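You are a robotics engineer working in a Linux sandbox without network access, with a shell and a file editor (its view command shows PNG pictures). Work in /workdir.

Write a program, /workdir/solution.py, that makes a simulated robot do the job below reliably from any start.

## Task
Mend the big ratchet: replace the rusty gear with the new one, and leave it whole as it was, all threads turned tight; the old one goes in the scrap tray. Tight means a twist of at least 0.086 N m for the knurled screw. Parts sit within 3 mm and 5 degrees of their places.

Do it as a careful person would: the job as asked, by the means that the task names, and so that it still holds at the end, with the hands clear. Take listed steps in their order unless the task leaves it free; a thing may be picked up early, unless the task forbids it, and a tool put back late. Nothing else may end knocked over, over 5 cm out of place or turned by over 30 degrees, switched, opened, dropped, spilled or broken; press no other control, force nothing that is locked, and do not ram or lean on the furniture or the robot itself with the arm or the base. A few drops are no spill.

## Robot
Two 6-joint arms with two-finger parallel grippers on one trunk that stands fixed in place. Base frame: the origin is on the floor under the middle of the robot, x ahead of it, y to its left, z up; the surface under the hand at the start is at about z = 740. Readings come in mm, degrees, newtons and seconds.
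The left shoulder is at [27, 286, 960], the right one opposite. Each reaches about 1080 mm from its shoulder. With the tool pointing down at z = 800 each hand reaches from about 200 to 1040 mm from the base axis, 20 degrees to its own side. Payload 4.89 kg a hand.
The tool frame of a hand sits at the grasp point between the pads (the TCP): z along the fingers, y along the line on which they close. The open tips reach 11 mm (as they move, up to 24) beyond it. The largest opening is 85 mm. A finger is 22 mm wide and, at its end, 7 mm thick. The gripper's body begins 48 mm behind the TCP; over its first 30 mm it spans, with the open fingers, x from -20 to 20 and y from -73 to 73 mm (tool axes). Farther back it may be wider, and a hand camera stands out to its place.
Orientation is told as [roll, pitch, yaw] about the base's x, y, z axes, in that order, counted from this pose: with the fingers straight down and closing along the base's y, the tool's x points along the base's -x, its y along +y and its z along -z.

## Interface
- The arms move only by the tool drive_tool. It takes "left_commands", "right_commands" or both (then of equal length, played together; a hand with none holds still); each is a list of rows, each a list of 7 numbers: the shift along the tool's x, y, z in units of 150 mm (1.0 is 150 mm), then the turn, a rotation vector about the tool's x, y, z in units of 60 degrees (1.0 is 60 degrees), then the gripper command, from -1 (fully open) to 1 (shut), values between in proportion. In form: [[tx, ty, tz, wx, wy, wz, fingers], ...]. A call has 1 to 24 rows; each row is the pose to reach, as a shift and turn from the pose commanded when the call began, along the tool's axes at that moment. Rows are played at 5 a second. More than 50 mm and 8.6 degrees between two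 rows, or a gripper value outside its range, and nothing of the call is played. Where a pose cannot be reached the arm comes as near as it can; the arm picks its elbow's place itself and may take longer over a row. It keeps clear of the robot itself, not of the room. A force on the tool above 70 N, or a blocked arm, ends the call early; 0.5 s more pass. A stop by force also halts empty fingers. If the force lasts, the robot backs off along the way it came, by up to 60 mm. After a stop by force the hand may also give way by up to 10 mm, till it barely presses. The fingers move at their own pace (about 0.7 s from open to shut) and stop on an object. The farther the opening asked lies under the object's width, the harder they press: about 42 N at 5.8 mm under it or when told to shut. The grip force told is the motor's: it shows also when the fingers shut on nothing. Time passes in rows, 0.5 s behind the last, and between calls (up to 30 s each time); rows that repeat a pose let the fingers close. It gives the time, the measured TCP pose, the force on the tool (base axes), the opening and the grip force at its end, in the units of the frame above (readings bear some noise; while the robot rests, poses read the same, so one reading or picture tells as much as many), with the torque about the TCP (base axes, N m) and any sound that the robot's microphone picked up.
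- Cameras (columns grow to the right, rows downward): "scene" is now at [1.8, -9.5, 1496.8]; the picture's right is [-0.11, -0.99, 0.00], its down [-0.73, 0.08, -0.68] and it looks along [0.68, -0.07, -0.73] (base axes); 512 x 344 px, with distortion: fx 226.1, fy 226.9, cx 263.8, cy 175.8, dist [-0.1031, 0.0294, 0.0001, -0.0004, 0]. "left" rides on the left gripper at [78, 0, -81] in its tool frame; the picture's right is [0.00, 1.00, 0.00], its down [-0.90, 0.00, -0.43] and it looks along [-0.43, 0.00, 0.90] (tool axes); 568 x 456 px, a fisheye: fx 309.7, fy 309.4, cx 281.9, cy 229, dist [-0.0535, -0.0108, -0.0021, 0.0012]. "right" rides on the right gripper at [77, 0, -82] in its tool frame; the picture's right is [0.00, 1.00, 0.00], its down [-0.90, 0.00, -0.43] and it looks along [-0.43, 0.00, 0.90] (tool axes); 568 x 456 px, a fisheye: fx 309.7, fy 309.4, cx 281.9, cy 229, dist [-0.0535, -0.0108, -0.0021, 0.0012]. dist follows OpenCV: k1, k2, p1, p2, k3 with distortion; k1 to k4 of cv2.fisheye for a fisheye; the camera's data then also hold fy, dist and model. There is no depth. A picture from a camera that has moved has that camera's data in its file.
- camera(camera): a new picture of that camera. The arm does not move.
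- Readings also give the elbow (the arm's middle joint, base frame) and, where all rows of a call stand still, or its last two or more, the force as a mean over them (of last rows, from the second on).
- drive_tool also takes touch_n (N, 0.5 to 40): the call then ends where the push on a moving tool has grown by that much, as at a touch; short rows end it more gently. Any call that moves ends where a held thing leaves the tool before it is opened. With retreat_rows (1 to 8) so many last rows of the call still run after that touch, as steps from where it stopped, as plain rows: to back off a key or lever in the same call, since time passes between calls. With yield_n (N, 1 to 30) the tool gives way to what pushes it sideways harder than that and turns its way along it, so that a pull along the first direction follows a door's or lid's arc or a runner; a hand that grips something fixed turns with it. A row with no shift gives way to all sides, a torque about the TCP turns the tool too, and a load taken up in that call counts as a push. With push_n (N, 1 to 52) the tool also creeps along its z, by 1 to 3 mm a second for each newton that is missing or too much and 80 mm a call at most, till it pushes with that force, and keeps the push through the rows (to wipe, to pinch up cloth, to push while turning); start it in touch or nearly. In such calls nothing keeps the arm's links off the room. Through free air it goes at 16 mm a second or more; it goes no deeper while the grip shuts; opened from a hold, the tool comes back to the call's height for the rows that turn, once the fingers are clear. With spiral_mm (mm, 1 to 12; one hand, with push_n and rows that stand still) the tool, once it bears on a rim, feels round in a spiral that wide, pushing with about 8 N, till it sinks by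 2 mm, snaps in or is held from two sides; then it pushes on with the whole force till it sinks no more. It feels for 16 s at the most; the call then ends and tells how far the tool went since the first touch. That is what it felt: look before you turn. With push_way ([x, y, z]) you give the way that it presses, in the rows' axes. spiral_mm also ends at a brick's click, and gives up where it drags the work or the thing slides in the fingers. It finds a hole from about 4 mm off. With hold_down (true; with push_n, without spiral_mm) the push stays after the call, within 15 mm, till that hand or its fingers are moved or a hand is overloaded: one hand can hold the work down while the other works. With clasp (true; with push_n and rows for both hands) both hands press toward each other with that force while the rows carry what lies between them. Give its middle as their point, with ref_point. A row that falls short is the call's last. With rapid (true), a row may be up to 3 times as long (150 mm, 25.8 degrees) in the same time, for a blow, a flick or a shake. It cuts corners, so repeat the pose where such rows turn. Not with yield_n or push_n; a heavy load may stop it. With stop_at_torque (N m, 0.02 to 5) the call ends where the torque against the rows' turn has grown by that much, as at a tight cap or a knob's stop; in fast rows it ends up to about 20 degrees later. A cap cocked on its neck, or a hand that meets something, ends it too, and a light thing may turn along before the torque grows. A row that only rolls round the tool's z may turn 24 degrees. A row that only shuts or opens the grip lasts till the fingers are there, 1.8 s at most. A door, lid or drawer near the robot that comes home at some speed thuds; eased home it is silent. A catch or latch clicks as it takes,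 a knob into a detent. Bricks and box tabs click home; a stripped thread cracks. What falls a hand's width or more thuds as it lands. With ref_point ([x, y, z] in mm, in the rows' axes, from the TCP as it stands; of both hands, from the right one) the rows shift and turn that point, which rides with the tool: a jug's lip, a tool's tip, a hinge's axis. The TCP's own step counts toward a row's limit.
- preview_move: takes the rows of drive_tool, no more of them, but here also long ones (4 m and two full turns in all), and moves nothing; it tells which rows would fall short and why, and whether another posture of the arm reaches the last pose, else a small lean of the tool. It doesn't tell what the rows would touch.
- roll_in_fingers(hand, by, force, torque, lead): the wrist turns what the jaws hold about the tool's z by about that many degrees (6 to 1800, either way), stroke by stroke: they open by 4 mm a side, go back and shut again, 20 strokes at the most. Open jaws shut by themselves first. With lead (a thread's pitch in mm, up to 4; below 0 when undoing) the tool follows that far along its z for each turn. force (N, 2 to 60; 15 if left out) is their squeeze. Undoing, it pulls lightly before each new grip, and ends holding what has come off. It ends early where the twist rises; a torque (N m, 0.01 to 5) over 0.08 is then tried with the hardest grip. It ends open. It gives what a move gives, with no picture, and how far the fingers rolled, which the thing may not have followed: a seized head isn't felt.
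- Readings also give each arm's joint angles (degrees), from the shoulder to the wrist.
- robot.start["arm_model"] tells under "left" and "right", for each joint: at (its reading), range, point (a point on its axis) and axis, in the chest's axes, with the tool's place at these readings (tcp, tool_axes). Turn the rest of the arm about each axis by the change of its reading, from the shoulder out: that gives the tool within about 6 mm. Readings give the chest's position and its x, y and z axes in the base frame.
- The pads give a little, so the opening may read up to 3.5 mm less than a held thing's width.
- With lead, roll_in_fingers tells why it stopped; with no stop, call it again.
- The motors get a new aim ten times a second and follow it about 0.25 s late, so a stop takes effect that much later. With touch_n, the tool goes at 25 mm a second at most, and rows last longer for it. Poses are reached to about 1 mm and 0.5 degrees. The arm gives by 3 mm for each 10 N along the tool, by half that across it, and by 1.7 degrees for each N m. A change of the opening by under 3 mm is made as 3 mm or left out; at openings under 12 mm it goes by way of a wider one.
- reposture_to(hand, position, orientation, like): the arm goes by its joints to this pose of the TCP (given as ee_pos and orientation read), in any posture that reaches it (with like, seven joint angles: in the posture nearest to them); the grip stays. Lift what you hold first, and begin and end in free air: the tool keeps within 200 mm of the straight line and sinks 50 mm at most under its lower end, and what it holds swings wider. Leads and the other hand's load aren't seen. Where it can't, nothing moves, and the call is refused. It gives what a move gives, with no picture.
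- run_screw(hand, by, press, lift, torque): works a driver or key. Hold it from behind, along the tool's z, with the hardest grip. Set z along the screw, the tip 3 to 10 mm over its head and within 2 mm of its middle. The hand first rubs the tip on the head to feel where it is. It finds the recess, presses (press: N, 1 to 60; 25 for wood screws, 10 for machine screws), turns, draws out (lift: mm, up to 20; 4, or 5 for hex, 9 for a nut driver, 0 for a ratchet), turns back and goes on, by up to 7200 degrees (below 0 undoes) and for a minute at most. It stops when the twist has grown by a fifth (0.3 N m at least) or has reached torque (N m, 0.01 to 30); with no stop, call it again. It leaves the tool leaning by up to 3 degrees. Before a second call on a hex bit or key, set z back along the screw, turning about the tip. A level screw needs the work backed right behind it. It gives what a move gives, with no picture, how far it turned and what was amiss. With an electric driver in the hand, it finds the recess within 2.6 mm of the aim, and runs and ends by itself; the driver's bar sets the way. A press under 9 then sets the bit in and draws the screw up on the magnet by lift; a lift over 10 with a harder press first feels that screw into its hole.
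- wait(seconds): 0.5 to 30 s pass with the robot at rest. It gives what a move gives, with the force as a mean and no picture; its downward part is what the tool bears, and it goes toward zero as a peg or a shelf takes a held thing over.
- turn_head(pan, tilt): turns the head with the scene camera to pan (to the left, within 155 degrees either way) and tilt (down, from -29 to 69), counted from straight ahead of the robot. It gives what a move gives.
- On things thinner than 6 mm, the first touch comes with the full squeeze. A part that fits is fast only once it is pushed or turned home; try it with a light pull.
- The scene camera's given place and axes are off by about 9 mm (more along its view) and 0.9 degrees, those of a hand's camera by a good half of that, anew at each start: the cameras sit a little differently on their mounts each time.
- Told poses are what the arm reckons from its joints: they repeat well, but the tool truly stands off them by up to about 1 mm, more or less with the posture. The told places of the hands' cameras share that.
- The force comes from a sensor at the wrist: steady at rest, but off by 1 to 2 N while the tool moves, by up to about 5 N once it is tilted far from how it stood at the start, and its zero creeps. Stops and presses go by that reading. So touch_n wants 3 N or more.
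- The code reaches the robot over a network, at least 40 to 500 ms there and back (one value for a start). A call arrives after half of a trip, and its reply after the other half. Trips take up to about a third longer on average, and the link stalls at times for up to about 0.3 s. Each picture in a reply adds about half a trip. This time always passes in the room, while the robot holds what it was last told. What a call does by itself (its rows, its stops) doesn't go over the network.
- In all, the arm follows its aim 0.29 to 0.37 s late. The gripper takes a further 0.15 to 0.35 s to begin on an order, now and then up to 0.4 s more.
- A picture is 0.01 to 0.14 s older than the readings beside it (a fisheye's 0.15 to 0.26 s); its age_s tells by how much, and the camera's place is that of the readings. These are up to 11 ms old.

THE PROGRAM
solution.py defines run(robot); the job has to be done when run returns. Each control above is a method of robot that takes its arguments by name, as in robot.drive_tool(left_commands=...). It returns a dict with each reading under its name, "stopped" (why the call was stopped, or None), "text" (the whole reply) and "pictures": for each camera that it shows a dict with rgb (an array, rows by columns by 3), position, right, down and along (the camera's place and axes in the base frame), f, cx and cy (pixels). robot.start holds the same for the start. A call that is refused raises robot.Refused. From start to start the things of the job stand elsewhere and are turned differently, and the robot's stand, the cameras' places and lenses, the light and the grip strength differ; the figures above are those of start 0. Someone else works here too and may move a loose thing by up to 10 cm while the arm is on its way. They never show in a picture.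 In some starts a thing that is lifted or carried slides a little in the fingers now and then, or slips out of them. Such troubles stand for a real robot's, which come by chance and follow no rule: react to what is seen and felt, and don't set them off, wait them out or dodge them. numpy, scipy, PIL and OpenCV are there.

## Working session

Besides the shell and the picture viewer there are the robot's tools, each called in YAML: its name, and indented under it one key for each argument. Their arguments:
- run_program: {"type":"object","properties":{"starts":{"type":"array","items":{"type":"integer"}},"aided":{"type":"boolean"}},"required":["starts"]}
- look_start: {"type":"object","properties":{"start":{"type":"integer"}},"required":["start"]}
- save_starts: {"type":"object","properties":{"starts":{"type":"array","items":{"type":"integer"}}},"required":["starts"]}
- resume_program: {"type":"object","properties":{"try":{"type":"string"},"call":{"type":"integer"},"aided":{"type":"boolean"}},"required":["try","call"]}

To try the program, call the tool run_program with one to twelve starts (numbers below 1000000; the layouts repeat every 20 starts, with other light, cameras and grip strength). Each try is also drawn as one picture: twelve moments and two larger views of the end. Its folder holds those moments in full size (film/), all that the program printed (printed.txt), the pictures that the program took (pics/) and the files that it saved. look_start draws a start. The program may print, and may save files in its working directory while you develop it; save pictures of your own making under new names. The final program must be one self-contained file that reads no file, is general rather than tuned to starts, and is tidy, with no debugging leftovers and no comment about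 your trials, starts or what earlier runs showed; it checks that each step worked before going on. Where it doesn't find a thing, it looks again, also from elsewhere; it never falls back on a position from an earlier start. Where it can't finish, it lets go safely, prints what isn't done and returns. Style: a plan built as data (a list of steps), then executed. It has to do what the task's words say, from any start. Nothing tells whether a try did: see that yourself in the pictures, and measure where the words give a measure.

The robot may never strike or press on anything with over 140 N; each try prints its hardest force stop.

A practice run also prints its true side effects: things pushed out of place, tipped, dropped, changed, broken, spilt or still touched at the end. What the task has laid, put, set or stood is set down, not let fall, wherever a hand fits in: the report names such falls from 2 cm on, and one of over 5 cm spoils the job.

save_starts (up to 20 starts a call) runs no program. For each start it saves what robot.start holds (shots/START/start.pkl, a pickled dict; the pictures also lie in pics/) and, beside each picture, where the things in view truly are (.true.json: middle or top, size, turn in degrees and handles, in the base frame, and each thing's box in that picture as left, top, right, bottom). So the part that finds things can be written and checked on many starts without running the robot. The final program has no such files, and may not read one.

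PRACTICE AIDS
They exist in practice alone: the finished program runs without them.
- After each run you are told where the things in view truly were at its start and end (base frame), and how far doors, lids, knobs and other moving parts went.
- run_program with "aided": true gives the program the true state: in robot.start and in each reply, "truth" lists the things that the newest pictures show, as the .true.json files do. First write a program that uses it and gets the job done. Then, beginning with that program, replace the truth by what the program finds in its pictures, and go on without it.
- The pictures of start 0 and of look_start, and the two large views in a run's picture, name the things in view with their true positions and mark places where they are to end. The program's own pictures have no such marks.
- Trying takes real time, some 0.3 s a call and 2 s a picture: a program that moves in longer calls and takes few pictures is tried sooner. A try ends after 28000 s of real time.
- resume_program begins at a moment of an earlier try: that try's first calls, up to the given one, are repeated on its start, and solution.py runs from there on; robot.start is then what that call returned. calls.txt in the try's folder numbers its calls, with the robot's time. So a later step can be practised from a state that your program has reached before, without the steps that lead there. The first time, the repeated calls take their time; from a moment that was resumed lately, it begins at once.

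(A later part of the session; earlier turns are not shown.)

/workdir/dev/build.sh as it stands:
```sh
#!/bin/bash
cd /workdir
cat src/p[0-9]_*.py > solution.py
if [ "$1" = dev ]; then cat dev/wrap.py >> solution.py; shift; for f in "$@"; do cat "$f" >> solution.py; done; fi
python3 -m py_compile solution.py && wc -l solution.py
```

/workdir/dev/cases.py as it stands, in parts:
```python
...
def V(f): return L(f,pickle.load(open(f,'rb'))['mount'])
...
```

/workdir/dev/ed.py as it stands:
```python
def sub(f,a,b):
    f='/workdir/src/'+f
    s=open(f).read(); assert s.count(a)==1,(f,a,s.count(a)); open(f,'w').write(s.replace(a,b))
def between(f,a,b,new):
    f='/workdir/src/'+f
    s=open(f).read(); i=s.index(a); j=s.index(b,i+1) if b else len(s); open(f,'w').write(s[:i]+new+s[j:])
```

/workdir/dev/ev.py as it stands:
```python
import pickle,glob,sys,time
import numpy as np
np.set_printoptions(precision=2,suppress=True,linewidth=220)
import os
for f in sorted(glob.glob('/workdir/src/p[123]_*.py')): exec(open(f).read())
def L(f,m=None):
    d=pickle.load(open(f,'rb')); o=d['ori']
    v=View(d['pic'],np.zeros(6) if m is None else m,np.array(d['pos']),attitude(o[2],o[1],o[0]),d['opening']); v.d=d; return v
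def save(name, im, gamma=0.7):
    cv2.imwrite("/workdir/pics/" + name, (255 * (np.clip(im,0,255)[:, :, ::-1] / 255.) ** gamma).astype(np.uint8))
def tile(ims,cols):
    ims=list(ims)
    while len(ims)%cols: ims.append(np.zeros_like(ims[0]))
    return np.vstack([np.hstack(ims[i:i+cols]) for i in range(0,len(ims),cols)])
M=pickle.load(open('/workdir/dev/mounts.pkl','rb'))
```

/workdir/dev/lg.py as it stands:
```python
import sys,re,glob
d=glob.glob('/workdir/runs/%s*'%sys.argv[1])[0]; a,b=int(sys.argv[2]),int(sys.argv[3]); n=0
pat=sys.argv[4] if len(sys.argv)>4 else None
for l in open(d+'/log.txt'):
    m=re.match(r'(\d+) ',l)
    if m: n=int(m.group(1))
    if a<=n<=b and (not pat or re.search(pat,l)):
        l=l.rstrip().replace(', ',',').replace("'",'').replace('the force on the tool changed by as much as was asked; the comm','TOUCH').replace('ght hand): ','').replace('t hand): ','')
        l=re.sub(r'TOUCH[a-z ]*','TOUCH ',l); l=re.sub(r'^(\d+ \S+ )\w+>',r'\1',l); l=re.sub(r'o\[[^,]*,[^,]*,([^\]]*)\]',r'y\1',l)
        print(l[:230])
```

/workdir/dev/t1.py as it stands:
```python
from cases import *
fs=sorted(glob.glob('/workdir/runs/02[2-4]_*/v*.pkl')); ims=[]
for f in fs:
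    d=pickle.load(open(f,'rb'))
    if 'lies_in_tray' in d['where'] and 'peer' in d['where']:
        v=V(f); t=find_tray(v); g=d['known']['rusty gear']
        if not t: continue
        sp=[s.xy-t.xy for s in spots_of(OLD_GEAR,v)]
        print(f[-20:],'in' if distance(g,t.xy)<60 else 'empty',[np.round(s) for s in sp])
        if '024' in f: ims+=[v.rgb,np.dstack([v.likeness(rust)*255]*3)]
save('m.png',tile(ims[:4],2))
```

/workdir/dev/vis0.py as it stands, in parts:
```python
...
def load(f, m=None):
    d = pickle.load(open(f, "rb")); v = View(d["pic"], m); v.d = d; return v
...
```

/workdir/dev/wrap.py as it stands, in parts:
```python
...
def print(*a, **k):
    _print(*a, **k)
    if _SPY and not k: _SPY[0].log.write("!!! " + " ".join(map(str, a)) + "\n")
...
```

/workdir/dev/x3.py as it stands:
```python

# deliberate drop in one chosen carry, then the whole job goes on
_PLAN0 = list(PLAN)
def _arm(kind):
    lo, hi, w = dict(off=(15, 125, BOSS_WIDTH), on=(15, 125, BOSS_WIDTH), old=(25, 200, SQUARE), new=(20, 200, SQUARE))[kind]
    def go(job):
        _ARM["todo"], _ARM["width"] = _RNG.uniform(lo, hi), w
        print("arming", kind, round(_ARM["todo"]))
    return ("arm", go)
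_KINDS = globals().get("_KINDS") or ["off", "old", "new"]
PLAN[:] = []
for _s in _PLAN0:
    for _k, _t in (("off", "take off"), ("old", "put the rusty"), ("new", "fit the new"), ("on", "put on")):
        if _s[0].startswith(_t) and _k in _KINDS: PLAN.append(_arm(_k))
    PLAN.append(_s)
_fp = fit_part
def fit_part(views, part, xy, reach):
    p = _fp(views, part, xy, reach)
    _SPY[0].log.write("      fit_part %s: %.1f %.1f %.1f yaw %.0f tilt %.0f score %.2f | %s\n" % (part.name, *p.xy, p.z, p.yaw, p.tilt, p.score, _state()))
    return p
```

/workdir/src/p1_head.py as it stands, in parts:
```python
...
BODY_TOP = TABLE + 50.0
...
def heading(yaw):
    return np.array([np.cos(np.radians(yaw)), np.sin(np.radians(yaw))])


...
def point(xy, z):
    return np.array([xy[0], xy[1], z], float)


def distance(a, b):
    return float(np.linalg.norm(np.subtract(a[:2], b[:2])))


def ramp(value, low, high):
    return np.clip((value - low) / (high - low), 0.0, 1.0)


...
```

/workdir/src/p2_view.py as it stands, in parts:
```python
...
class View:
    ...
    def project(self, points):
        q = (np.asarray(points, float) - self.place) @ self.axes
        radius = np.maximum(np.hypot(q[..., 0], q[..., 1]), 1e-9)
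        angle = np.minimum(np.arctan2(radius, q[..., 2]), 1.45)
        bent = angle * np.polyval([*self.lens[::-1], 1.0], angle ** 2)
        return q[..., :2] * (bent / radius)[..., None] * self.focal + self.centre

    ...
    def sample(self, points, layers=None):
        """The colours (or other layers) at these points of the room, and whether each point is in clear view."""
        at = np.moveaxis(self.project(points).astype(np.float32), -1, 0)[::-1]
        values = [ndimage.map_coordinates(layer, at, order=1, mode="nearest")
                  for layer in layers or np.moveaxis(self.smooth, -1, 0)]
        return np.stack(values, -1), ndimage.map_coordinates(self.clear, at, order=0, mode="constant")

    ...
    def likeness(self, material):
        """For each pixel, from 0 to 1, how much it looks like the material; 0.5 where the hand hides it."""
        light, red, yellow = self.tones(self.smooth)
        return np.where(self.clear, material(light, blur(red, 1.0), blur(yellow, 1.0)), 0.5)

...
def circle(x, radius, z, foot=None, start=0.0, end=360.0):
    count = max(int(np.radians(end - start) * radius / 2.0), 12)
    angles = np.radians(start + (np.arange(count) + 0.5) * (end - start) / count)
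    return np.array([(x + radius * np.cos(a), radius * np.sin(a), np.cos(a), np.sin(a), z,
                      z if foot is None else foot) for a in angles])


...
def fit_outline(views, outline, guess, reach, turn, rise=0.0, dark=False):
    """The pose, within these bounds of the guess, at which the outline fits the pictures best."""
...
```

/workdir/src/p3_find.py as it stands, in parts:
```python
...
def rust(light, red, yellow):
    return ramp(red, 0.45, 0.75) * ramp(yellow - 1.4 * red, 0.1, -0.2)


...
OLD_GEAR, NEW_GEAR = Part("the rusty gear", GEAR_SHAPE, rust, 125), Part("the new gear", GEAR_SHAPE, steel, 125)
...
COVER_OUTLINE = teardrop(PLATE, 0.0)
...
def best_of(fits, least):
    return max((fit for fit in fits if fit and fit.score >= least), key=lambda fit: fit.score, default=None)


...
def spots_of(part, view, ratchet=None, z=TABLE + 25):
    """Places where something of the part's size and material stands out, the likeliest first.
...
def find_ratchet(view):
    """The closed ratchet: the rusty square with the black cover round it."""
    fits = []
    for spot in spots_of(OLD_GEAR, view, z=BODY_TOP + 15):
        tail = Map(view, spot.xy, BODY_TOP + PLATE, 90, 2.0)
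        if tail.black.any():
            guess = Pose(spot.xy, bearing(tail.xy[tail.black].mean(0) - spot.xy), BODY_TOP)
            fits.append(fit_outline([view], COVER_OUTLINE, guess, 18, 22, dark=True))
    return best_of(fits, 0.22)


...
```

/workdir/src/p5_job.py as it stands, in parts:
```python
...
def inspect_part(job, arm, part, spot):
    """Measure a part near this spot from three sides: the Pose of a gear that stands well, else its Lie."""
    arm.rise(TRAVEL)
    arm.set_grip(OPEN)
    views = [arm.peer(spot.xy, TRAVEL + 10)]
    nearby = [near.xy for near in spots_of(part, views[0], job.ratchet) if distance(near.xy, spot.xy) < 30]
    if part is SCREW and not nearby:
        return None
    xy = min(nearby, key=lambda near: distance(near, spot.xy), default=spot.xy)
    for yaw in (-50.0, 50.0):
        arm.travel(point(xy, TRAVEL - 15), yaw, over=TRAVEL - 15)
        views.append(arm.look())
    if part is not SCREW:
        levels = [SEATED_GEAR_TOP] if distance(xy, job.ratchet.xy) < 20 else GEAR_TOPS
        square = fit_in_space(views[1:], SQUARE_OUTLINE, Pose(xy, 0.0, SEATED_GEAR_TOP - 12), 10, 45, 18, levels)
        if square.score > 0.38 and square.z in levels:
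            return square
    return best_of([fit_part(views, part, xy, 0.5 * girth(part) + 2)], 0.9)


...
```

View /workdir/pics/m.png

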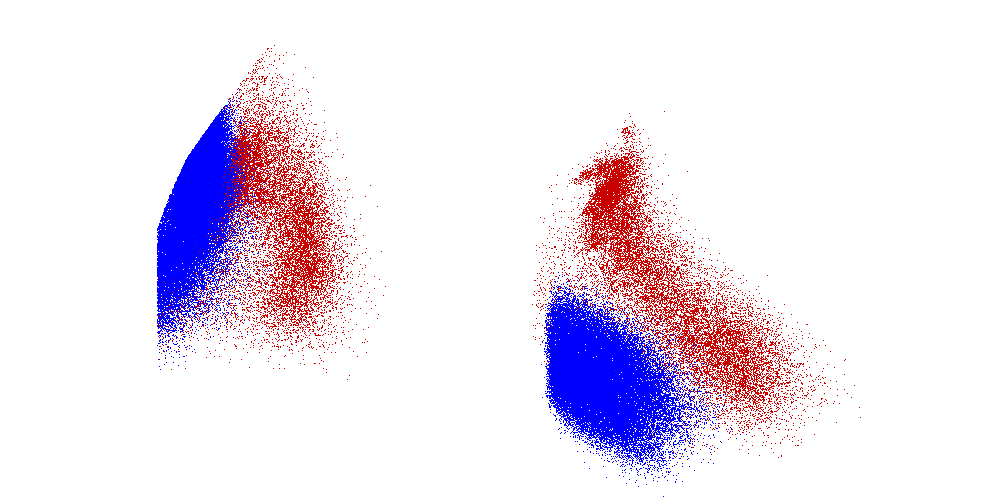

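```bash
cd /workdir && cat > /tmp/e4.py <<'E'
import sys; sys.path.insert(0,'/workdir/dev')
from ed import *
sub('p3_find.py','''    return ramp(red, 0.45, 0.75) * ramp(yellow - 1.4 * red, 0.1, -0.2)
''','''    """Rust is redder than the tray, in the tray's deep shade too."""
    return ramp(red, 0.45, 0.75) * ramp(yellow - 1.4 * red, 0.1, -0.2) * ramp(red - yellow + 0.7 * light, -1.4, -1.2)
''')
sub('p5_job.py','''        if square.score > 0.38 and square.z in levels:
            return square
''','''        if square.score > 0.38 and square.z in levels:
            rusty = views[0].sample(point(square.xy, square.z)[None], [views[0].likeness(rust)])[0].item() > 0.4
            return square if rusty == (part is OLD_GEAR) else None
''')
E
python3 /tmp/e4.py; cd dev; python3 t1.py; python3 sp1.py ratchet | awk '{print}' | cut -c1-150 | grep True | tail -32; cat > t3.py <<'E'
from cases import *
fs=sorted(glob.glob('/workdir/runs/02[2-4]_*/v*.pkl')); o={'rusty gear':[], 'new gear':[]}
for f in fs:
    d=pickle.load(open(f,'rb'))
    if ('inspect_gear>peer' in d['where'] or 'inspect_part>peer' in d['where']):
        v=V(f)
        for n in o:
            g=d['known'].get(n)
            if g and distance(g,d['pos'])<50 and g[4]<3: o[n].append(v.sample(point(g,g[2]+31.5)[None],[v.likeness(rust)])[0].item())
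for n in o: print(n,np.round(sorted(o[n]),2))
E
python3 t3.py
```

```text
022_start60/v173.pkl empty [array([  61., -184.])]
022_start60/v196.pkl in [array([-2., -0.])]
022_start61/v169.pkl empty [array([  32., -248.])]
022_start61/v192.pkl in [array([-0., -2.])]
022_start62/v179.pkl empty [array([ -97., -182.])]
022_start62/v202.pkl in [array([1., 1.])]
022_start63/v170.pkl empty [array([  32., -233.])]
022_start63/v193.pkl in [array([0., 0.])]
022_start64/v174.pkl empty [array([ -18., -180.])]
022_start64/v197.pkl in [array([1., 2.])]
022_start65/v177.pkl empty [array([ -67., -242.])]
022_start65/v201.pkl in [array([ 2., -2.])]
022_start66/v181.pkl empty [array([ -11., -175.])]
022_start66/v205.pkl in [array([1., 2.])]
022_start67/v172.pkl empty [array([  65., -208.])]
022_start67/v195.pkl in [array([-1., -1.])]
022_start68/v176.pkl empty [array([  22., -235.])]
022_start68/v199.pkl in [array([ 0., -0.])]
022_start69/v173.pkl empty [array([  22., -254.])]
022_start69/v197.pkl in [array([-1.,  1.])]
023_start60/v174.pkl empty [array([  60., -183.])]
023_start60/v198.pkl in [array([-1.,  0.])]
023_start61/v177.pkl empty [array([  31., -240.])]
023_start61/v201.pkl in [array([ 1., -0.])]
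023_start63/v174.pkl empty [array([  32., -233.])]
023_start63/v198.pkl in [array([ 0., -2.])]
023_start65/v173.pkl empty [array([ -66., -241.])]
023_start65/v197.pkl in [array([-0., -0.])]
023_start70/v171.pkl empty [array([ -27., -254.])]
023_start70/v195.pkl in [array([3., 2.])]
023_start71/v187.pkl empty [array([  -1., -204.])]
023_start71/v210.pkl in [array([-1., -2.])]
023_start72/v180.pkl empty []
023_start72/v204.pkl in [array([-0., -1.])]
023_start73/v180.pkl empty [array([  -1., -222.])]
023_start73/v203.pkl in [array([-1., -0.])]
024_start65/v183.pkl empty [array([ -65., -242.])]
024_start72/v184.pkl empty []
art58/v007.pkl True [array([-4., -1.])] (array([-4., -1.]), 0.46)
art40/v007.pkl True [array([3., 2.])] (array([ 3., -1.]), 0.27)
art41/v007.pkl True [array([4., 3.])] (array([ 2., -1.]), 0.33)
art42/v007.pkl True [array([-4., -2.]), array([-4., -0.])] (array([-5., -1.]), 0.48)
art44/v007.pkl True [array([-7.,  4.]), array([-5.,  2.]), array([-5.,  4.]), array([-5.,  6.])] (array([-5.,  5.]), 0.44)
art46/v007.pkl True [array([1., 6.])] (array([3., 3.]), 0.31)
art47/v007.pkl True [array([-8., -6.]), array([-8., -4.]), array([-6., -4.]), array([-6., -2.])] (array([-7., -4.]), 0.49)
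art48/v007.pkl True [array([ 0., -0.])] (array([0., 1.]), 0.5)
art52/v007.pkl True [array([ 2., -5.])] (array([ 2., -3.]), 0.48)
art54/v007.pkl True [array([-0., -4.])] (array([-1., -2.]), 0.3)
art55/v007.pkl True [array([7., 2.])] (array([8., 2.]), 0.23)
art55/v013.pkl True [array([8., 3.])] (array([8., 2.]), 0.24)
art57/v007.pkl True [array([ 3., -0.])] (array([ 4., -2.]), 0.32)
art58/v007.pkl True [array([-3., -0.])] (array([-4., -1.]), 0.45)
art60/v007.pkl True [array([3., 2.])] (array([ 4., -1.]), 0.31)
art61/v007.pkl True [array([-2.,  1.])] (array([-1., -2.]), 0.32)
art62/v007.pkl True [array([-1.,  0.])] (array([-3., -2.]), 0.3)
art63/v007.pkl True [array([-1.,  1.])] (array([-2., -1.]), 0.28)
art64/v007.pkl True [array([-2.,  3.])] (array([-3.,  3.]), 0.48)
art65/v007.pkl True [array([-6.,  4.])] (array([-5.,  1.]), 0.41)
art66/v007.pkl True [array([-2.,  1.])] (array([-3.,  1.]), 0.49)
art67/v007.pkl True [array([3., 2.])] (array([3., 0.]), 0.51)
art68/v007.pkl True [array([-3., -3.])] (array([-4.,  3.]), 0.31)
art69/v007.pkl True [array([ 1., -5.])] (array([-1., -5.]), 0.48)
art60/v007.pkl True [array([3., 2.])] (array([ 4., -1.]), 0.31)
art61/v007.pkl True [array([-1.,  2.])] (array([-1., -1.]), 0.32)
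art63/v007.pkl True [array([-1.,  1.])] (array([-3.,  5.]), 0.3)
art65/v007.pkl True [array([-5.,  3.])] (array([-5.,  1.]), 0.41)
art70/v007.pkl True [array([-7.,  5.]), array([-5.,  3.]), array([-5.,  5.]), array([-5.,  7.]), array([-3.,  3.]), array([-3.,  5.]), array([-3.,  7.
art71/v010.pkl True [array([ 3., -3.])] (array([2., 1.]), 0.4)
art72/v007.pkl True [array([-2., -1.])] (array([-3.,  1.]), 0.32)
art73/v007.pkl True [array([-3., -4.])] (array([-4., -5.]), 0.37)
rusty gear [1. 1. 1. 1. 1. 1. 1. 1. 1. 1. 1. 1. 1. 1. 1. 1. 1. 1. 1. 1. 1. 1.]
new gear [0. 0. 0. 0. 0. 0. 0. 0. 0. 0. 0. 0. 0. 0. 0. 0. 0. 0. 0. 0. 0. 0. 0. 0. 0. 0.]
```

```bash
cd /workdir/dev && cat > t4.py <<'E'
from cases import *
ims=[]
for f in ['021_start55/v007','023_start60/v007','023_start65/v007']:
    v=V('../runs/'+f+'.pkl'); r=find_ratchet(v); im=v.rgb.copy()
    o=COVER_OUTLINE; z=(o[:,0]+1j*o[:,1])*np.exp(1j*np.radians(r.yaw))+complex(*r.xy)
    im=cv2.resize(im,None,fx=2,fy=2)
    for p in v.project(np.c_[z.real,z.imag,o[:,4]+r.z]): cv2.circle(im,tuple((p*2+.5).round().astype(int)),1,(0,255,0))
    c=v.project(point(r.xy+40*heading(r.yaw),790))*2
    ims.append(cv2.getRectSubPix(im,(520,300),tuple(map(float,c))))
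    print(r, v.sample(np.array([point(r.xy+a*heading(r.yaw)+b*heading(r.yaw+90),795) for a,b in((30,15),(30,-15),(70,10),(70,-10),(-24,0))]))[0].mean(-1)/v.table_colour.mean(), v.table_colour)
save('m.png',tile(ims,2))
E
python3 t4.py
```

```text
Pose(xy=array([787.54, -37.79]), yaw=-93.49827675839867, z=790.0, score=0.23036396503448486, tilt=0.0) [0.06 0.1  0.04 0.11 0.02] [77.18 88.01 94.12]
Pose(xy=array([733.98, -91.46]), yaw=-88.71260134657248, z=790.0, score=0.3108827471733093, tilt=0.0) [0.06 0.1  0.04 0.12 0.02] [ 73.48  89.01 105.37]
Pose(xy=array([624.89,  11.19]), yaw=-90.2007131474055, z=790.0, score=0.4103069603443146, tilt=0.0) [0.05 0.09 0.04 0.11 0.03] [ 85.43  97.35 109.94]
```

View /workdir/pics/m.png

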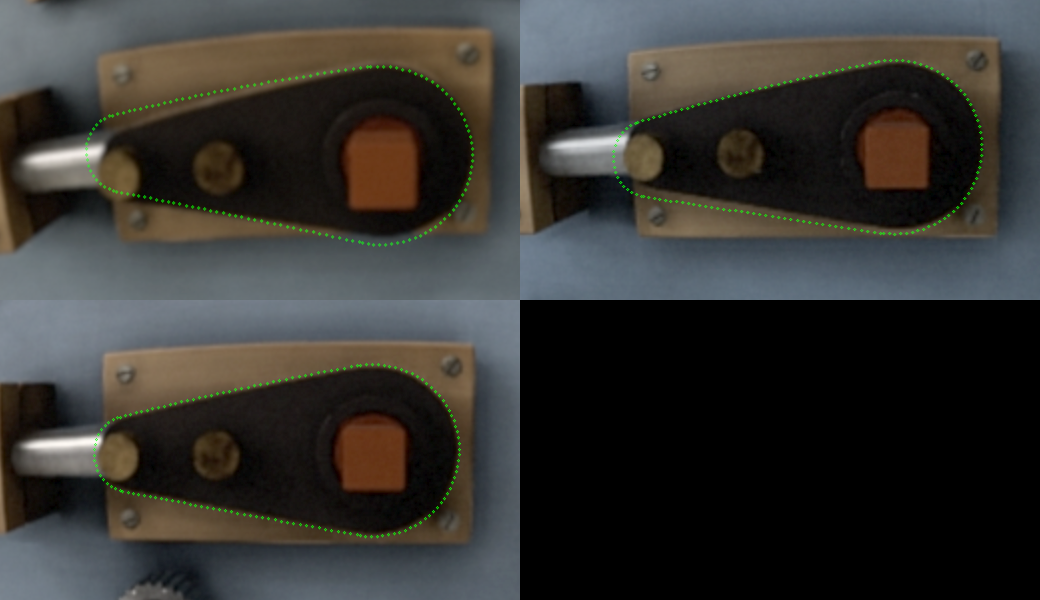

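```bash
cd /workdir && cat > /tmp/e5.py <<'E'
import sys; sys.path.insert(0,'/workdir/dev')
from ed import *
sub('p3_find.py','''            fits.append(fit_outline([view], COVER_OUTLINE, guess, 18, 22, dark=True))
    return best_of(fits, 0.22)''','''            guess = fit_outline([view], COVER_OUTLINE, guess, 18, 22, dark=True)
            fits.append(fit_outline([view], COVER_OUTLINE, guess, 6, 6, 15, dark=True)._replace(z=BODY_TOP))
    return best_of(fits, 0.3)''')
sub('p3_find.py','''spots_of(OLD_GEAR, view, z=BODY_TOP + 15):''','''spots_of(OLD_GEAR, view, z=BODY_TOP + 15)[:2]:''')
E
python3 /tmp/e5.py; cd dev; python3 sp1.py ratchet | grep True | sed 's/.*(array/(/' | tr '\n' ' '; cd ..; dev/build.sh dev
```

```text
(([3., 0.]), 0.46) (([ 2., -0.]), 0.48) (([-4., -0.]), 0.52) (([-5.,  6.]), 0.45) (([3., 4.]), 0.49) (([-7., -4.]), 0.49) (([0., 2.]), 0.5) (([ 2., -3.]), 0.51) (([-3., -2.]), 0.5) (([8., 3.]), 0.49) (([8., 3.]), 0.49) (([5., 0.]), 0.54) (([-4., -1.]), 0.51) (([3., 0.]), 0.46) (([ 3., -0.]), 0.49) (([-4., -1.]), 0.53) (([-5.,  6.]), 0.45) (([3., 4.]), 0.49) (([-7., -4.]), 0.49) (([0., 1.]), 0.5) (([ 2., -3.]), 0.51) (([-3., -2.]), 0.5) (([9., 4.]), 0.5) (([8., 4.]), 0.49) (([ 5., -0.]), 0.55) (([-4., -1.]), 0.5) (([ 5., -0.]), 0.52) (([-0., -1.]), 0.5) (([-1., -1.]), 0.55) (([-1.,  1.]), 0.46) (([-3.,  3.]), 0.49) (([-5.,  1.]), 0.48) (([-3.,  1.]), 0.49) (([3., 0.]), 0.51) (([-2., -1.]), 0.47) (([-1., -5.]), 0.48) (([ 5., -0.]), 0.52) (([-0., -1.]), 0.5) (([-1.,  1.]), 0.45) (([-5.,  1.]), 0.48) (([-3.,  5.]), 0.46) (([ 3., -4.]), 0.57) (([-3., -1.]), 0.53) (([-3., -5.]), 0.51) 1253 solution.py
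```

run_program:
  starts: [65,72]
  aided: true

```text
start 65: the program ran to its end; ended at 713 s after 391 calls; force stops 0; side effects: none; picture: runs/025_start65/film.png
truly, at the start (base frame, mm): new gear middle [711.0, -86.0, 771.0], turned 60.0 degrees; ratchet cover middle [630.0, -27.0, 797.0], turned -90.0 degrees; knurled screw middle [630.0, -43.0, 796.0], turned -90.0 degrees; knurled screw middle [630.0, -80.0, 796.0], turned -90.0 degrees; rusty gear middle [630.0, 10.0, 794.0], turned -90.0 degrees; scrap top [691.0, 235.0, 744.0], turned -94.0 degrees; screw block middle [515.0, -240.0, 750.0], turned -90.0 degrees; scrap tray middle [691.0, 235.0, 756.0], turned -94.0 degrees; gear block middle [505.0, -120.0, 746.0], turned -90.0 degrees; leaflet middle [860.0, -102.0, 873.0], turned -91.0 degrees
truly, at the end (base frame, mm): new gear middle [630.0, 10.0, 795.0], turned 89.0 degrees; ratchet cover middle [630.0, -27.0, 797.0], turned -90.0 degrees; knurled screw middle [630.0, -43.0, 796.0], turned -163.0 degrees; knurled screw middle [630.0, -80.0, 796.0], turned -104.0 degrees; rusty gear middle [690.0, 236.0, 775.0], turned -90.0 degrees; scrap top [691.0, 235.0, 744.0], turned -94.0 degrees; screw block middle [515.0, -240.0, 750.0], turned -90.0 degrees; scrap tray middle [691.0, 235.0, 756.0], turned -94.0 degrees; gear block middle [505.0, -120.0, 746.0], turned -90.0 degrees
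The ratchet is mended, and the rusty gear is in the scrap tray.
calls 391

start 72: the program ran to its end; ended at 747 s after 456 calls; force stops 0; side effects: none; picture: runs/025_start72/film.png
truly, at the start (base frame, mm): new gear middle [512.0, -26.0, 771.0], turned -171.0 degrees; ratchet cover middle [730.0, -27.0, 797.0], turned -90.0 degrees; knurled screw middle [730.0, -43.0, 796.0], turned -90.0 degrees; knurled screw middle [730.0, -80.0, 796.0], turned -90.0 degrees; rusty gear middle [730.0, 10.0, 794.0], turned -90.0 degrees; scrap top [745.0, 234.0, 744.0], turned -53.0 degrees; screw block middle [615.0, -240.0, 750.0], turned -90.0 degrees; gear block middle [605.0, -120.0, 746.0], turned -90.0 degrees; scrap tray middle [745.0, 234.0, 756.0], turned -53.0 degrees; leaflet middle [896.0, -120.0, 873.0], turned -89.0 degrees
truly, at the end (base frame, mm): new gear middle [730.0, 10.0, 795.0], turned 180.0 degrees; ratchet cover middle [730.0, -26.0, 797.0], turned -90.0 degrees; knurled screw middle [730.0, -43.0, 796.0], turned -165.0 degrees; knurled screw middle [730.0, -80.0, 796.0], turned 1.0 degrees; rusty gear middle [746.0, 236.0, 775.0], turned -90.0 degrees; scrap top [745.0, 234.0, 744.0], turned -53.0 degrees; screw block middle [615.0, -240.0, 750.0], turned -90.0 degrees; scrap tray middle [745.0, 234.0, 756.0], turned -53.0 degrees; gear block middle [605.0, -120.0, 746.0], turned -90.0 degrees
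Trying to take off the cover: it slipped out of the fingers
The ratchet is mended, and the rusty gear is in the scrap tray.
calls 456
```

```bash
cd /workdir && python3 dev/lg.py 025_start72 140 240 | cut -c1-220 | grep -v "fit find_cover\|fit fit_in"; dev/build.sh dev dev/drop.py dev/x3.py
```

```text
140 245.4 carry_cover>reach_down r 1 p[731.7,10.7,842.7] y-0.6 F[-0.4,-0.9,0.9] T0.0 op52.4/0.1
141 247.4 carry_cover>reach_down r 6{touch_n: 8.0} p[731.7,9.8,817.1] y-0.6 F[0.0,-0.8,-0.1] T0.0 op52.4/0.1
142 248.3 carry_cover>reach_down r 1 p[731.5,9.7,818.2] y-0.6 F[-0.2,-0.4,0.0] T0.0 op52.4/0.0
143 250.6 carry_cover>take>set_grip r 1 p[731.5,9.8,818.6] y-0.6 F[-0.3,-0.9,0.7] T0.01 op38.8/33.9
144 252.0 carry_cover>lift r 3{touch_n: 12.0} p[731.7,9.9,827.8] y-0.6 F[-0.4,-0.7,-2.3] T-0.03 op38.8/34.9  [cover 730 -27 806 y-90 t0] [screw1 730 -43 806 y4 t0] [screw2 730 -80 806 y179 t0]
145 253.5 carry_cover r 9 p[731.2,-8.9,860.8] y-0.6 F[-0.4,-0.1,0.1] T-0.01 op1.9/1.4  (rithe held thing left the tool; the commanded pose is now the [cover 730 -27 797 y-90 t0] [screw1 730 -43 802 y7 t0] [screw2 730 -80
!!! Trying to take off the cover: it slipped out of the fingers
146 255.2 set_grip r 1 p[731.2,-8.8,860.9] y-0.6 F[-0.3,0.1,0.3] T-0.01 op13.9/0.1
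147 256.2 rise r 1 p[730.7,-8.6,874.9] y-0.6 F[-0.5,-0.7,-0.4] T-0.02 op13.9/0.0
148 258.2 carry_cover>look_at_cover>inspect_cover>set_grip r 1 p[730.8,-8.6,875.1] y-0.6 F[-0.5,-0.4,-0.1] T-0.02 op85.2/0.0
149 259.3 carry_cover>look_at_cover>inspect_cover>peer r 2 p[765.1,-43.0,874.8] y-0.2 F[-0.5,-0.4,-0.4] T0.0 op85.2/0.1
151 260.4 carry_cover>look_at_cover>inspect_cover>peer r camera p[765.4,-43.0,874.9] y-0.2 F[-0.7,-1.1,0.0] T-0.03 op85.2/0.0
      fit inspect_cover n151: 731.24 9.74 yaw -90.33 z 790.0 score 0.57
152 261.8 carry_cover>look_at_cover>inspect_cover r 2 p[730.9,-43.1,860.0] y-0.1 F[0.4,-0.4,0.4] T-0.01 op85.2/0.0
154 262.9 carry_cover>look_at_cover>inspect_cover r camera p[730.8,-43.0,860.1] y-0.1 F[0.4,-0.8,0.6] T-0.01 op85.2/0.1
155 265.6 carry_cover>set_grip r 1 p[730.7,-43.0,860.1] y-0.1 F[-0.1,-1.1,0.0] T-0.01 op52.4/0.1
156 266.8 carry_cover r 2 p[731.0,9.5,859.9] y-0.6 F[-0.6,-1.2,0.1] T0.0 op52.4/0.0
157 267.8 carry_cover>reach_down r 1 p[731.2,10.0,842.7] y-0.6 F[0.4,-0.5,0.1] T-0.01 op52.4/0.1
158 269.5 carry_cover>reach_down r 5{touch_n: 8.0} p[731.0,9.8,817.5] y-0.6 F[-0.5,-0.7,0.5] T0.0 op52.4/0.0
159 272.0 carry_cover>take>set_grip r 1 p[731.1,9.9,818.5] y-0.6 F[-0.4,-1.4,3.5] T0.0 op38.8/35.0
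160 273.4 carry_cover>lift r 3{touch_n: 12.0} p[730.8,9.5,825.5] y-0.6 F[0.3,-1.8,-5.6] T0.0 op38.8/34.8  [cover 730 -27 803 y-90 t1] [screw1 730 -43 802 y7 t1] [rusty gear 730 10 795 y-90 t0]
161 275.9 carry_cover r 9 p[730.8,-83.7,836.6] y-0.6 F[-0.2,-0.6,-3.1] T0.0 op38.8/34.9  [cover 730 -121 815 y-90 t0] [screw1 730 -137 815 y7 t0] [screw2 730 -174 815 y172 t0]
162 278.6 carry_cover>set_in r 13{touch_n: 5.0} p[731.4,-84.6,822.0] y-0.7 F[-0.6,-0.7,0.1] T-0.02 op38.8/34.8 1 (rithe force on the tool changed by as much as was asked; the [cover 730 -122 801 y-90 t0] [screw1 730 -137
163 279.8 carry_cover>set_grip r 1 p[731.4,-84.7,822.1] y-0.7 F[0.3,-0.4,1.0] T-0.01 op52.1/0.1  [cover 730 -121 800 y-90 t3] [screw1 730 -137 800 y6 t3] [screw2 730 -174 802 y172 t3]
164 280.9 carry_cover>look_at_cover>inspect_cover>rise r 2 p[731.0,-84.6,875.0] y-0.7 F[-0.4,-0.8,-0.6] T-0.02 op52.1/0.1
165 282.5 carry_cover>look_at_cover>inspect_cover>set_grip r 1 p[730.9,-84.3,875.2] y-0.7 F[-0.4,-0.7,-0.8] T-0.03 op85.2/0.0
166 283.7 carry_cover>look_at_cover>inspect_cover>peer r 2 p[765.3,-136.2,875.5] y-0.2 F[-1.0,-0.1,-0.4] T0.0 op85.2/0.1
168 284.7 carry_cover>look_at_cover>inspect_cover>peer r camera p[765.3,-136.4,875.3] y-0.2 F[-1.1,0.4,-0.2] T0.02 op85.2/0.0
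      fit inspect_cover n151: 730.83 -85.82 yaw -90.26 z 791.5 score 0.54
169 286.1 carry_cover>look_at_cover>inspect_cover r 2 p[730.9,-139.9,861.3] y-0.3 F[0.3,-1.2,0.1] T-0.01 op85.2/0.0
171 287.2 carry_cover>look_at_cover>inspect_cover r camera p[730.8,-139.7,861.4] y-0.3 F[0.0,-1.0,-0.2] T0.0 op85.2/0.1
172 289.4 gather_screws>heads_in_cover>rise r 1 p[730.7,-139.8,876.1] y-0.3 F[-0.1,-0.7,-0.3] T-0.01 op85.2/0.1
173 290.6 gather_screws>heads_in_cover>peer r 2 p[766.7,-156.3,874.5] y0.4 F[-0.6,0.3,-0.3] T0.0 op85.2/0.1
175 291.6 gather_screws>heads_in_cover>peer r camera p[766.6,-156.4,874.7] y0.4 F[-0.6,0.6,-0.2] T0.01 op85.2/0.1
      fit find_head n26: 730.95 -137.05 yaw 0.00 z 812.5 score 0.52
      fit find_head n26: 730.79 -173.90 yaw 0.00 z 812.5 score 0.65
176 294.5 calibrate_left_camera r 9 p[519.2,-429.4,1000.2] y-0.2 F[-0.5,-0.2,-0.2] T-0.02 op85.2/0.1
177 297.6 calibrate_left_camera l 12 p[776.0,9.3,914.9] y0.0 F[0.0,0.9,0.5] T0.0 op85.2/0.1
179 298.7 calibrate_left_camera l camera p[776.5,9.6,915.2] y0.0 F[0.1,1.0,0.3] T-0.01 op85.2/0.1
      fit calibrate_left_camera n76: 731.92 4.67 yaw -90.66 z 826.0 score 0.62
      mount [ 4.3 -0.6 -0.1  0.   0.1  0. ] res [ 0. -0.]
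180 300.0 calibrate_left_camera l 2 p[731.4,10.1,955.8] y0.0 F[-0.7,0.5,-0.8] T0.0 op85.2/0.0
182 301.1 calibrate_left_camera l camera p[731.3,9.9,956.0] y0.0 F[-0.1,0.6,-1.0] T0.0 op85.2/0.1
      fit calibrate_left_camera n76: 731.61 8.76 yaw -90.01 z 826.0 score 0.53
      mount [ 3.3 -0.8  1.4  0.1  0.5 -0.2] res [-0.1  0.   0.1 -0. ]
183 303.5 calibrate_left_camera l 3 p[731.3,58.6,875.9] y0.0 F[0.2,0.1,-0.1] T0.0 op85.2/0.1
185 304.6 calibrate_left_camera l camera p[731.3,58.6,875.9] y0.0 F[0.3,0.1,0.0] T0.0 op85.2/0.0
      fit calibrate_left_camera n76: 732.06 8.99 yaw -89.30 z 826.0 score 0.61
      mount [ 2.9 -1.8  2.7 -0.1  0.6  0. ] res [-0.1  0.   0.1  0.  -0.  -0. ]
186 306.9 calibrate_left_camera l 2 p[731.2,-29.6,875.4] y0.0 F[-0.2,0.1,0.0] T0.01 op85.2/0.2
188 307.9 calibrate_left_camera l camera p[731.3,-29.6,875.4] y0.0 F[-0.3,0.0,0.1] T0.01 op85.2/0.0
      fit calibrate_left_camera n76: 731.01 9.51 yaw -89.30 z 826.0 score 0.53
      mount [ 2.8 -1.4  2.8  0.   0.6  0.1] res [-0.1 -0.1  0.1  0.1  0.1 -0.  -0.1  0.1]
189 309.1 calibrate_left_camera l 1 p[732.3,10.2,861.6] y0.0 F[-0.2,0.2,-0.4] T0.0 op85.2/0.1
191 310.2 calibrate_left_camera l camera p[731.4,10.0,861.9] y0.0 F[0.0,-0.1,-0.6] T0.01 op85.2/0.1
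      fit calibrate_left_camera n76: 731.01 9.66 yaw -90.01 z 826.0 score 0.63
      mount [ 2.2 -1.1  2.7  0.1  0.8  0.1] res [ 0.  -0.1 -0.   0.1  0.3 -0.1  0.1 -0.1 -0.3  0.2]
192 313.4 lies_in_tray>look_at_tray>look_at>survey l 7 p[590.0,58.3,1000.0] y0.0 F[0.0,0.5,-0.4] T0.02 op85.2/0.1
194 314.6 lies_in_tray>look_at_tray>look_at>survey l camera p[590.0,58.2,1000.0] y0.0 F[-0.2,0.5,-0.5] T0.02 op85.2/0.0
195 316.2 lies_in_tray>look_at_tray>look_at>survey l 3 p[689.9,10.0,1000.0] y0.0 F[-0.3,0.0,0.4] T0.02 op85.2/0.0
197 317.3 lies_in_tray>look_at_tray>look_at>survey l camera p[690.1,10.2,1000.0] y0.0 F[-0.4,0.3,0.7] T0.01 op85.2/0.1
198 319.4 lies_in_tray>look_at_tray>look_at>peer l 6 p[777.0,228.5,940.0] y0.0 F[-0.2,0.5,-0.3] T0.02 op85.2/0.2
200 320.5 lies_in_tray>look_at_tray>look_at>peer l camera p[777.0,228.5,939.8] y0.0 F[-0.6,0.5,0.1] T0.03 op85.2/0.0
201 322.7 look_for>inspect_part>peer l 6 p[766.1,9.3,886.1] y-0.1 F[-0.5,1.0,0.0] T0.06 op85.2/0.1
203 323.8 look_for>inspect_part>peer l camera p[766.2,9.4,885.8] y0.0 F[-0.7,1.1,-0.2] T0.06 op85.2/0.1
204 326.1 look_for>inspect_part l 7 p[736.1,7.4,860.2] y-50.0 F[-0.3,1.0,0.9] T0.0 op85.2/0.0
206 327.2 look_for>inspect_part l camera p[736.0,7.5,860.0] y-50.0 F[-0.2,1.1,0.8] T0.0 op85.2/0.0
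207 329.1 look_for>inspect_part l 5 p[736.0,7.5,860.0] y50.1 F[-0.1,0.6,0.3] T-0.01 op85.2/0.0
209 330.2 look_for>inspect_part l camera p[736.0,7.5,860.0] y50.1 F[-0.2,0.3,0.3] T0.0 op85.2/0.0
210 332.4 take_gear>grip_square>set_grip l 1 p[736.0,7.5,860.0] y50.1 F[-0.1,0.3,0.4] T0.0 op40.3/0.1
211 334.6 take_gear>grip_square l 7 p[730.5,8.7,860.2] y0.9 F[-0.6,0.7,0.9] T0.0 op40.3/0.1
213 335.7 take_gear>grip_square l camera p[730.5,8.7,860.2] y0.9 F[-0.4,0.5,0.9] T0.0 op40.3/0.1
      fit grip_square n76: 731.17 9.36 yaw 0.18 z 826.0 score 0.58
214 336.8 take_gear>grip_square>reach_down l 1 p[731.0,10.3,857.0] y1.4 F[-0.3,0.2,0.2] T0.01 op40.3/0.0
215 338.7 take_gear>grip_square>reach_down l 6{touch_n: 8.0} p[730.8,9.4,830.8] y1.4 F[0.2,1.2,0.2] T0.01 op40.3/0.0
216 340.3 take_gear>grip_square>take>set_grip l 1 p[730.9,9.6,830.8] y1.4 F[0.3,2.0,-0.1] T0.01 op18.9/34.8  [rusty gear 730 10 795 y-88 t0]
217 341.6 take_gear l 3 p[731.0,9.1,840.9] y1.4 F[0.4,0.6,-3.5] T-0.02 op18.9/35.5  [rusty gear 730 9 805 y-88 t0]
218 344.8 scrap_old_gear l 12 p[746.9,235.5,845.7] y0.3 F[0.1,0.6,-3.5] T0.0 op18.9/34.9  [rusty gear 746 235 809 y-89 t0]
219 349.1 set_in l 20{touch_n: 5.0} p[747.3,235.8,811.9] y-0.2 F[0.6,0.8,-1.4] T0.01 op18.9/34.6 9 (lefthe force on the tool changed by as much as was asked; the  [rusty gear 746 236 776 y-90 t0]
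220 350.5 set_grip l 1 p[746.4,235.8,812.1] y-0.2 F[0.3,0.6,0.5] T0.01 op40.3/0.1  [rusty gear 746 236 775 y-90 t0]
221 352.2 lies_in_tray>look_at_tray>look_at>peer l 5 p[782.7,235.9,939.8] y-0.6 F[0.1,0.5,0.0] T0.02 op40.3/0.0
223 353.3 lies_in_tray>look_at_tray>look_at>peer l camera p[782.8,235.9,940.0] y-0.6 F[0.2,0.5,0.2] T0.01 op40.3/0.1
224 355.9 scrap_old_gear l 8 p[519.7,429.2,1000.2] y-0.1 F[0.1,0.8,-0.2] T-0.01 op40.3/0.0
225 358.4 standing_new_gear>look_for>survey r 9 p[590.0,-59.7,999.7] y-0.2 F[-0.2,-0.9,0.3] T-0.03 op85.2/0.1
227 359.5 standing_new_gear>look_for>survey r camera p[590.0,-59.6,999.8] y-0.2 F[-0.3,-1.3,0.1] T-0.03 op85.2/0.0
228 361.1 standing_new_gear>look_for>inspect_part>peer r 3 p[546.2,-25.7,884.9] y-0.1 F[-1.0,-0.1,-0.2] T-0.02 op85.2/0.0
230 362.1 standing_new_gear>look_for>inspect_part>peer r camera p[546.2,-25.7,884.9] y0.0 F[-0.6,0.1,0.2] T0.0 op85.2/0.1
231 364.4 standing_new_gear>look_for>inspect_part r 7 p[513.6,-29.7,860.6] y-50.3 F[0.2,-0.8,0.2] T-0.02 op85.2/0.0
233 365.5 standing_new_gear>look_for>inspect_part r camera p[513.7,-29.6,860.5] y-50.2 F[0.3,-1.0,-0.2] T-0.02 op85.2/0.1
234 367.4 standing_new_gear>look_for>inspect_part r 5 p[513.8,-29.5,859.8] y49.9 F[-0.6,-0.1,0.2] T-0.01 op85.2/0.1
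236 368.5 standing_new_gear>look_for>inspect_part r camera p[513.8,-29.5,859.8] y49.9 F[-0.4,0.1,0.1] T-0.02 op85.2/0.1
237 370.9 take_gear>grip_square>set_grip r 1 p[513.8,-29.5,859.8] y49.9 F[-0.3,-0.2,0.3] T-0.02 op40.0/0.1
238 372.9 take_gear>grip_square r 6 p[512.7,-26.1,837.2] y9.1 F[0.1,-0.7,0.1] T-0.02 op40.0/0.1
240 373.9 take_gear>grip_square r camera p[512.7,-26.2,837.2] y9.1 F[0.0,-0.6,0.3] T-0.01 op40.0/0.0
      fit grip_square n76: 513.03 -26.37 yaw 8.70 z 803.0 score 0.57
1303 solution.py
```

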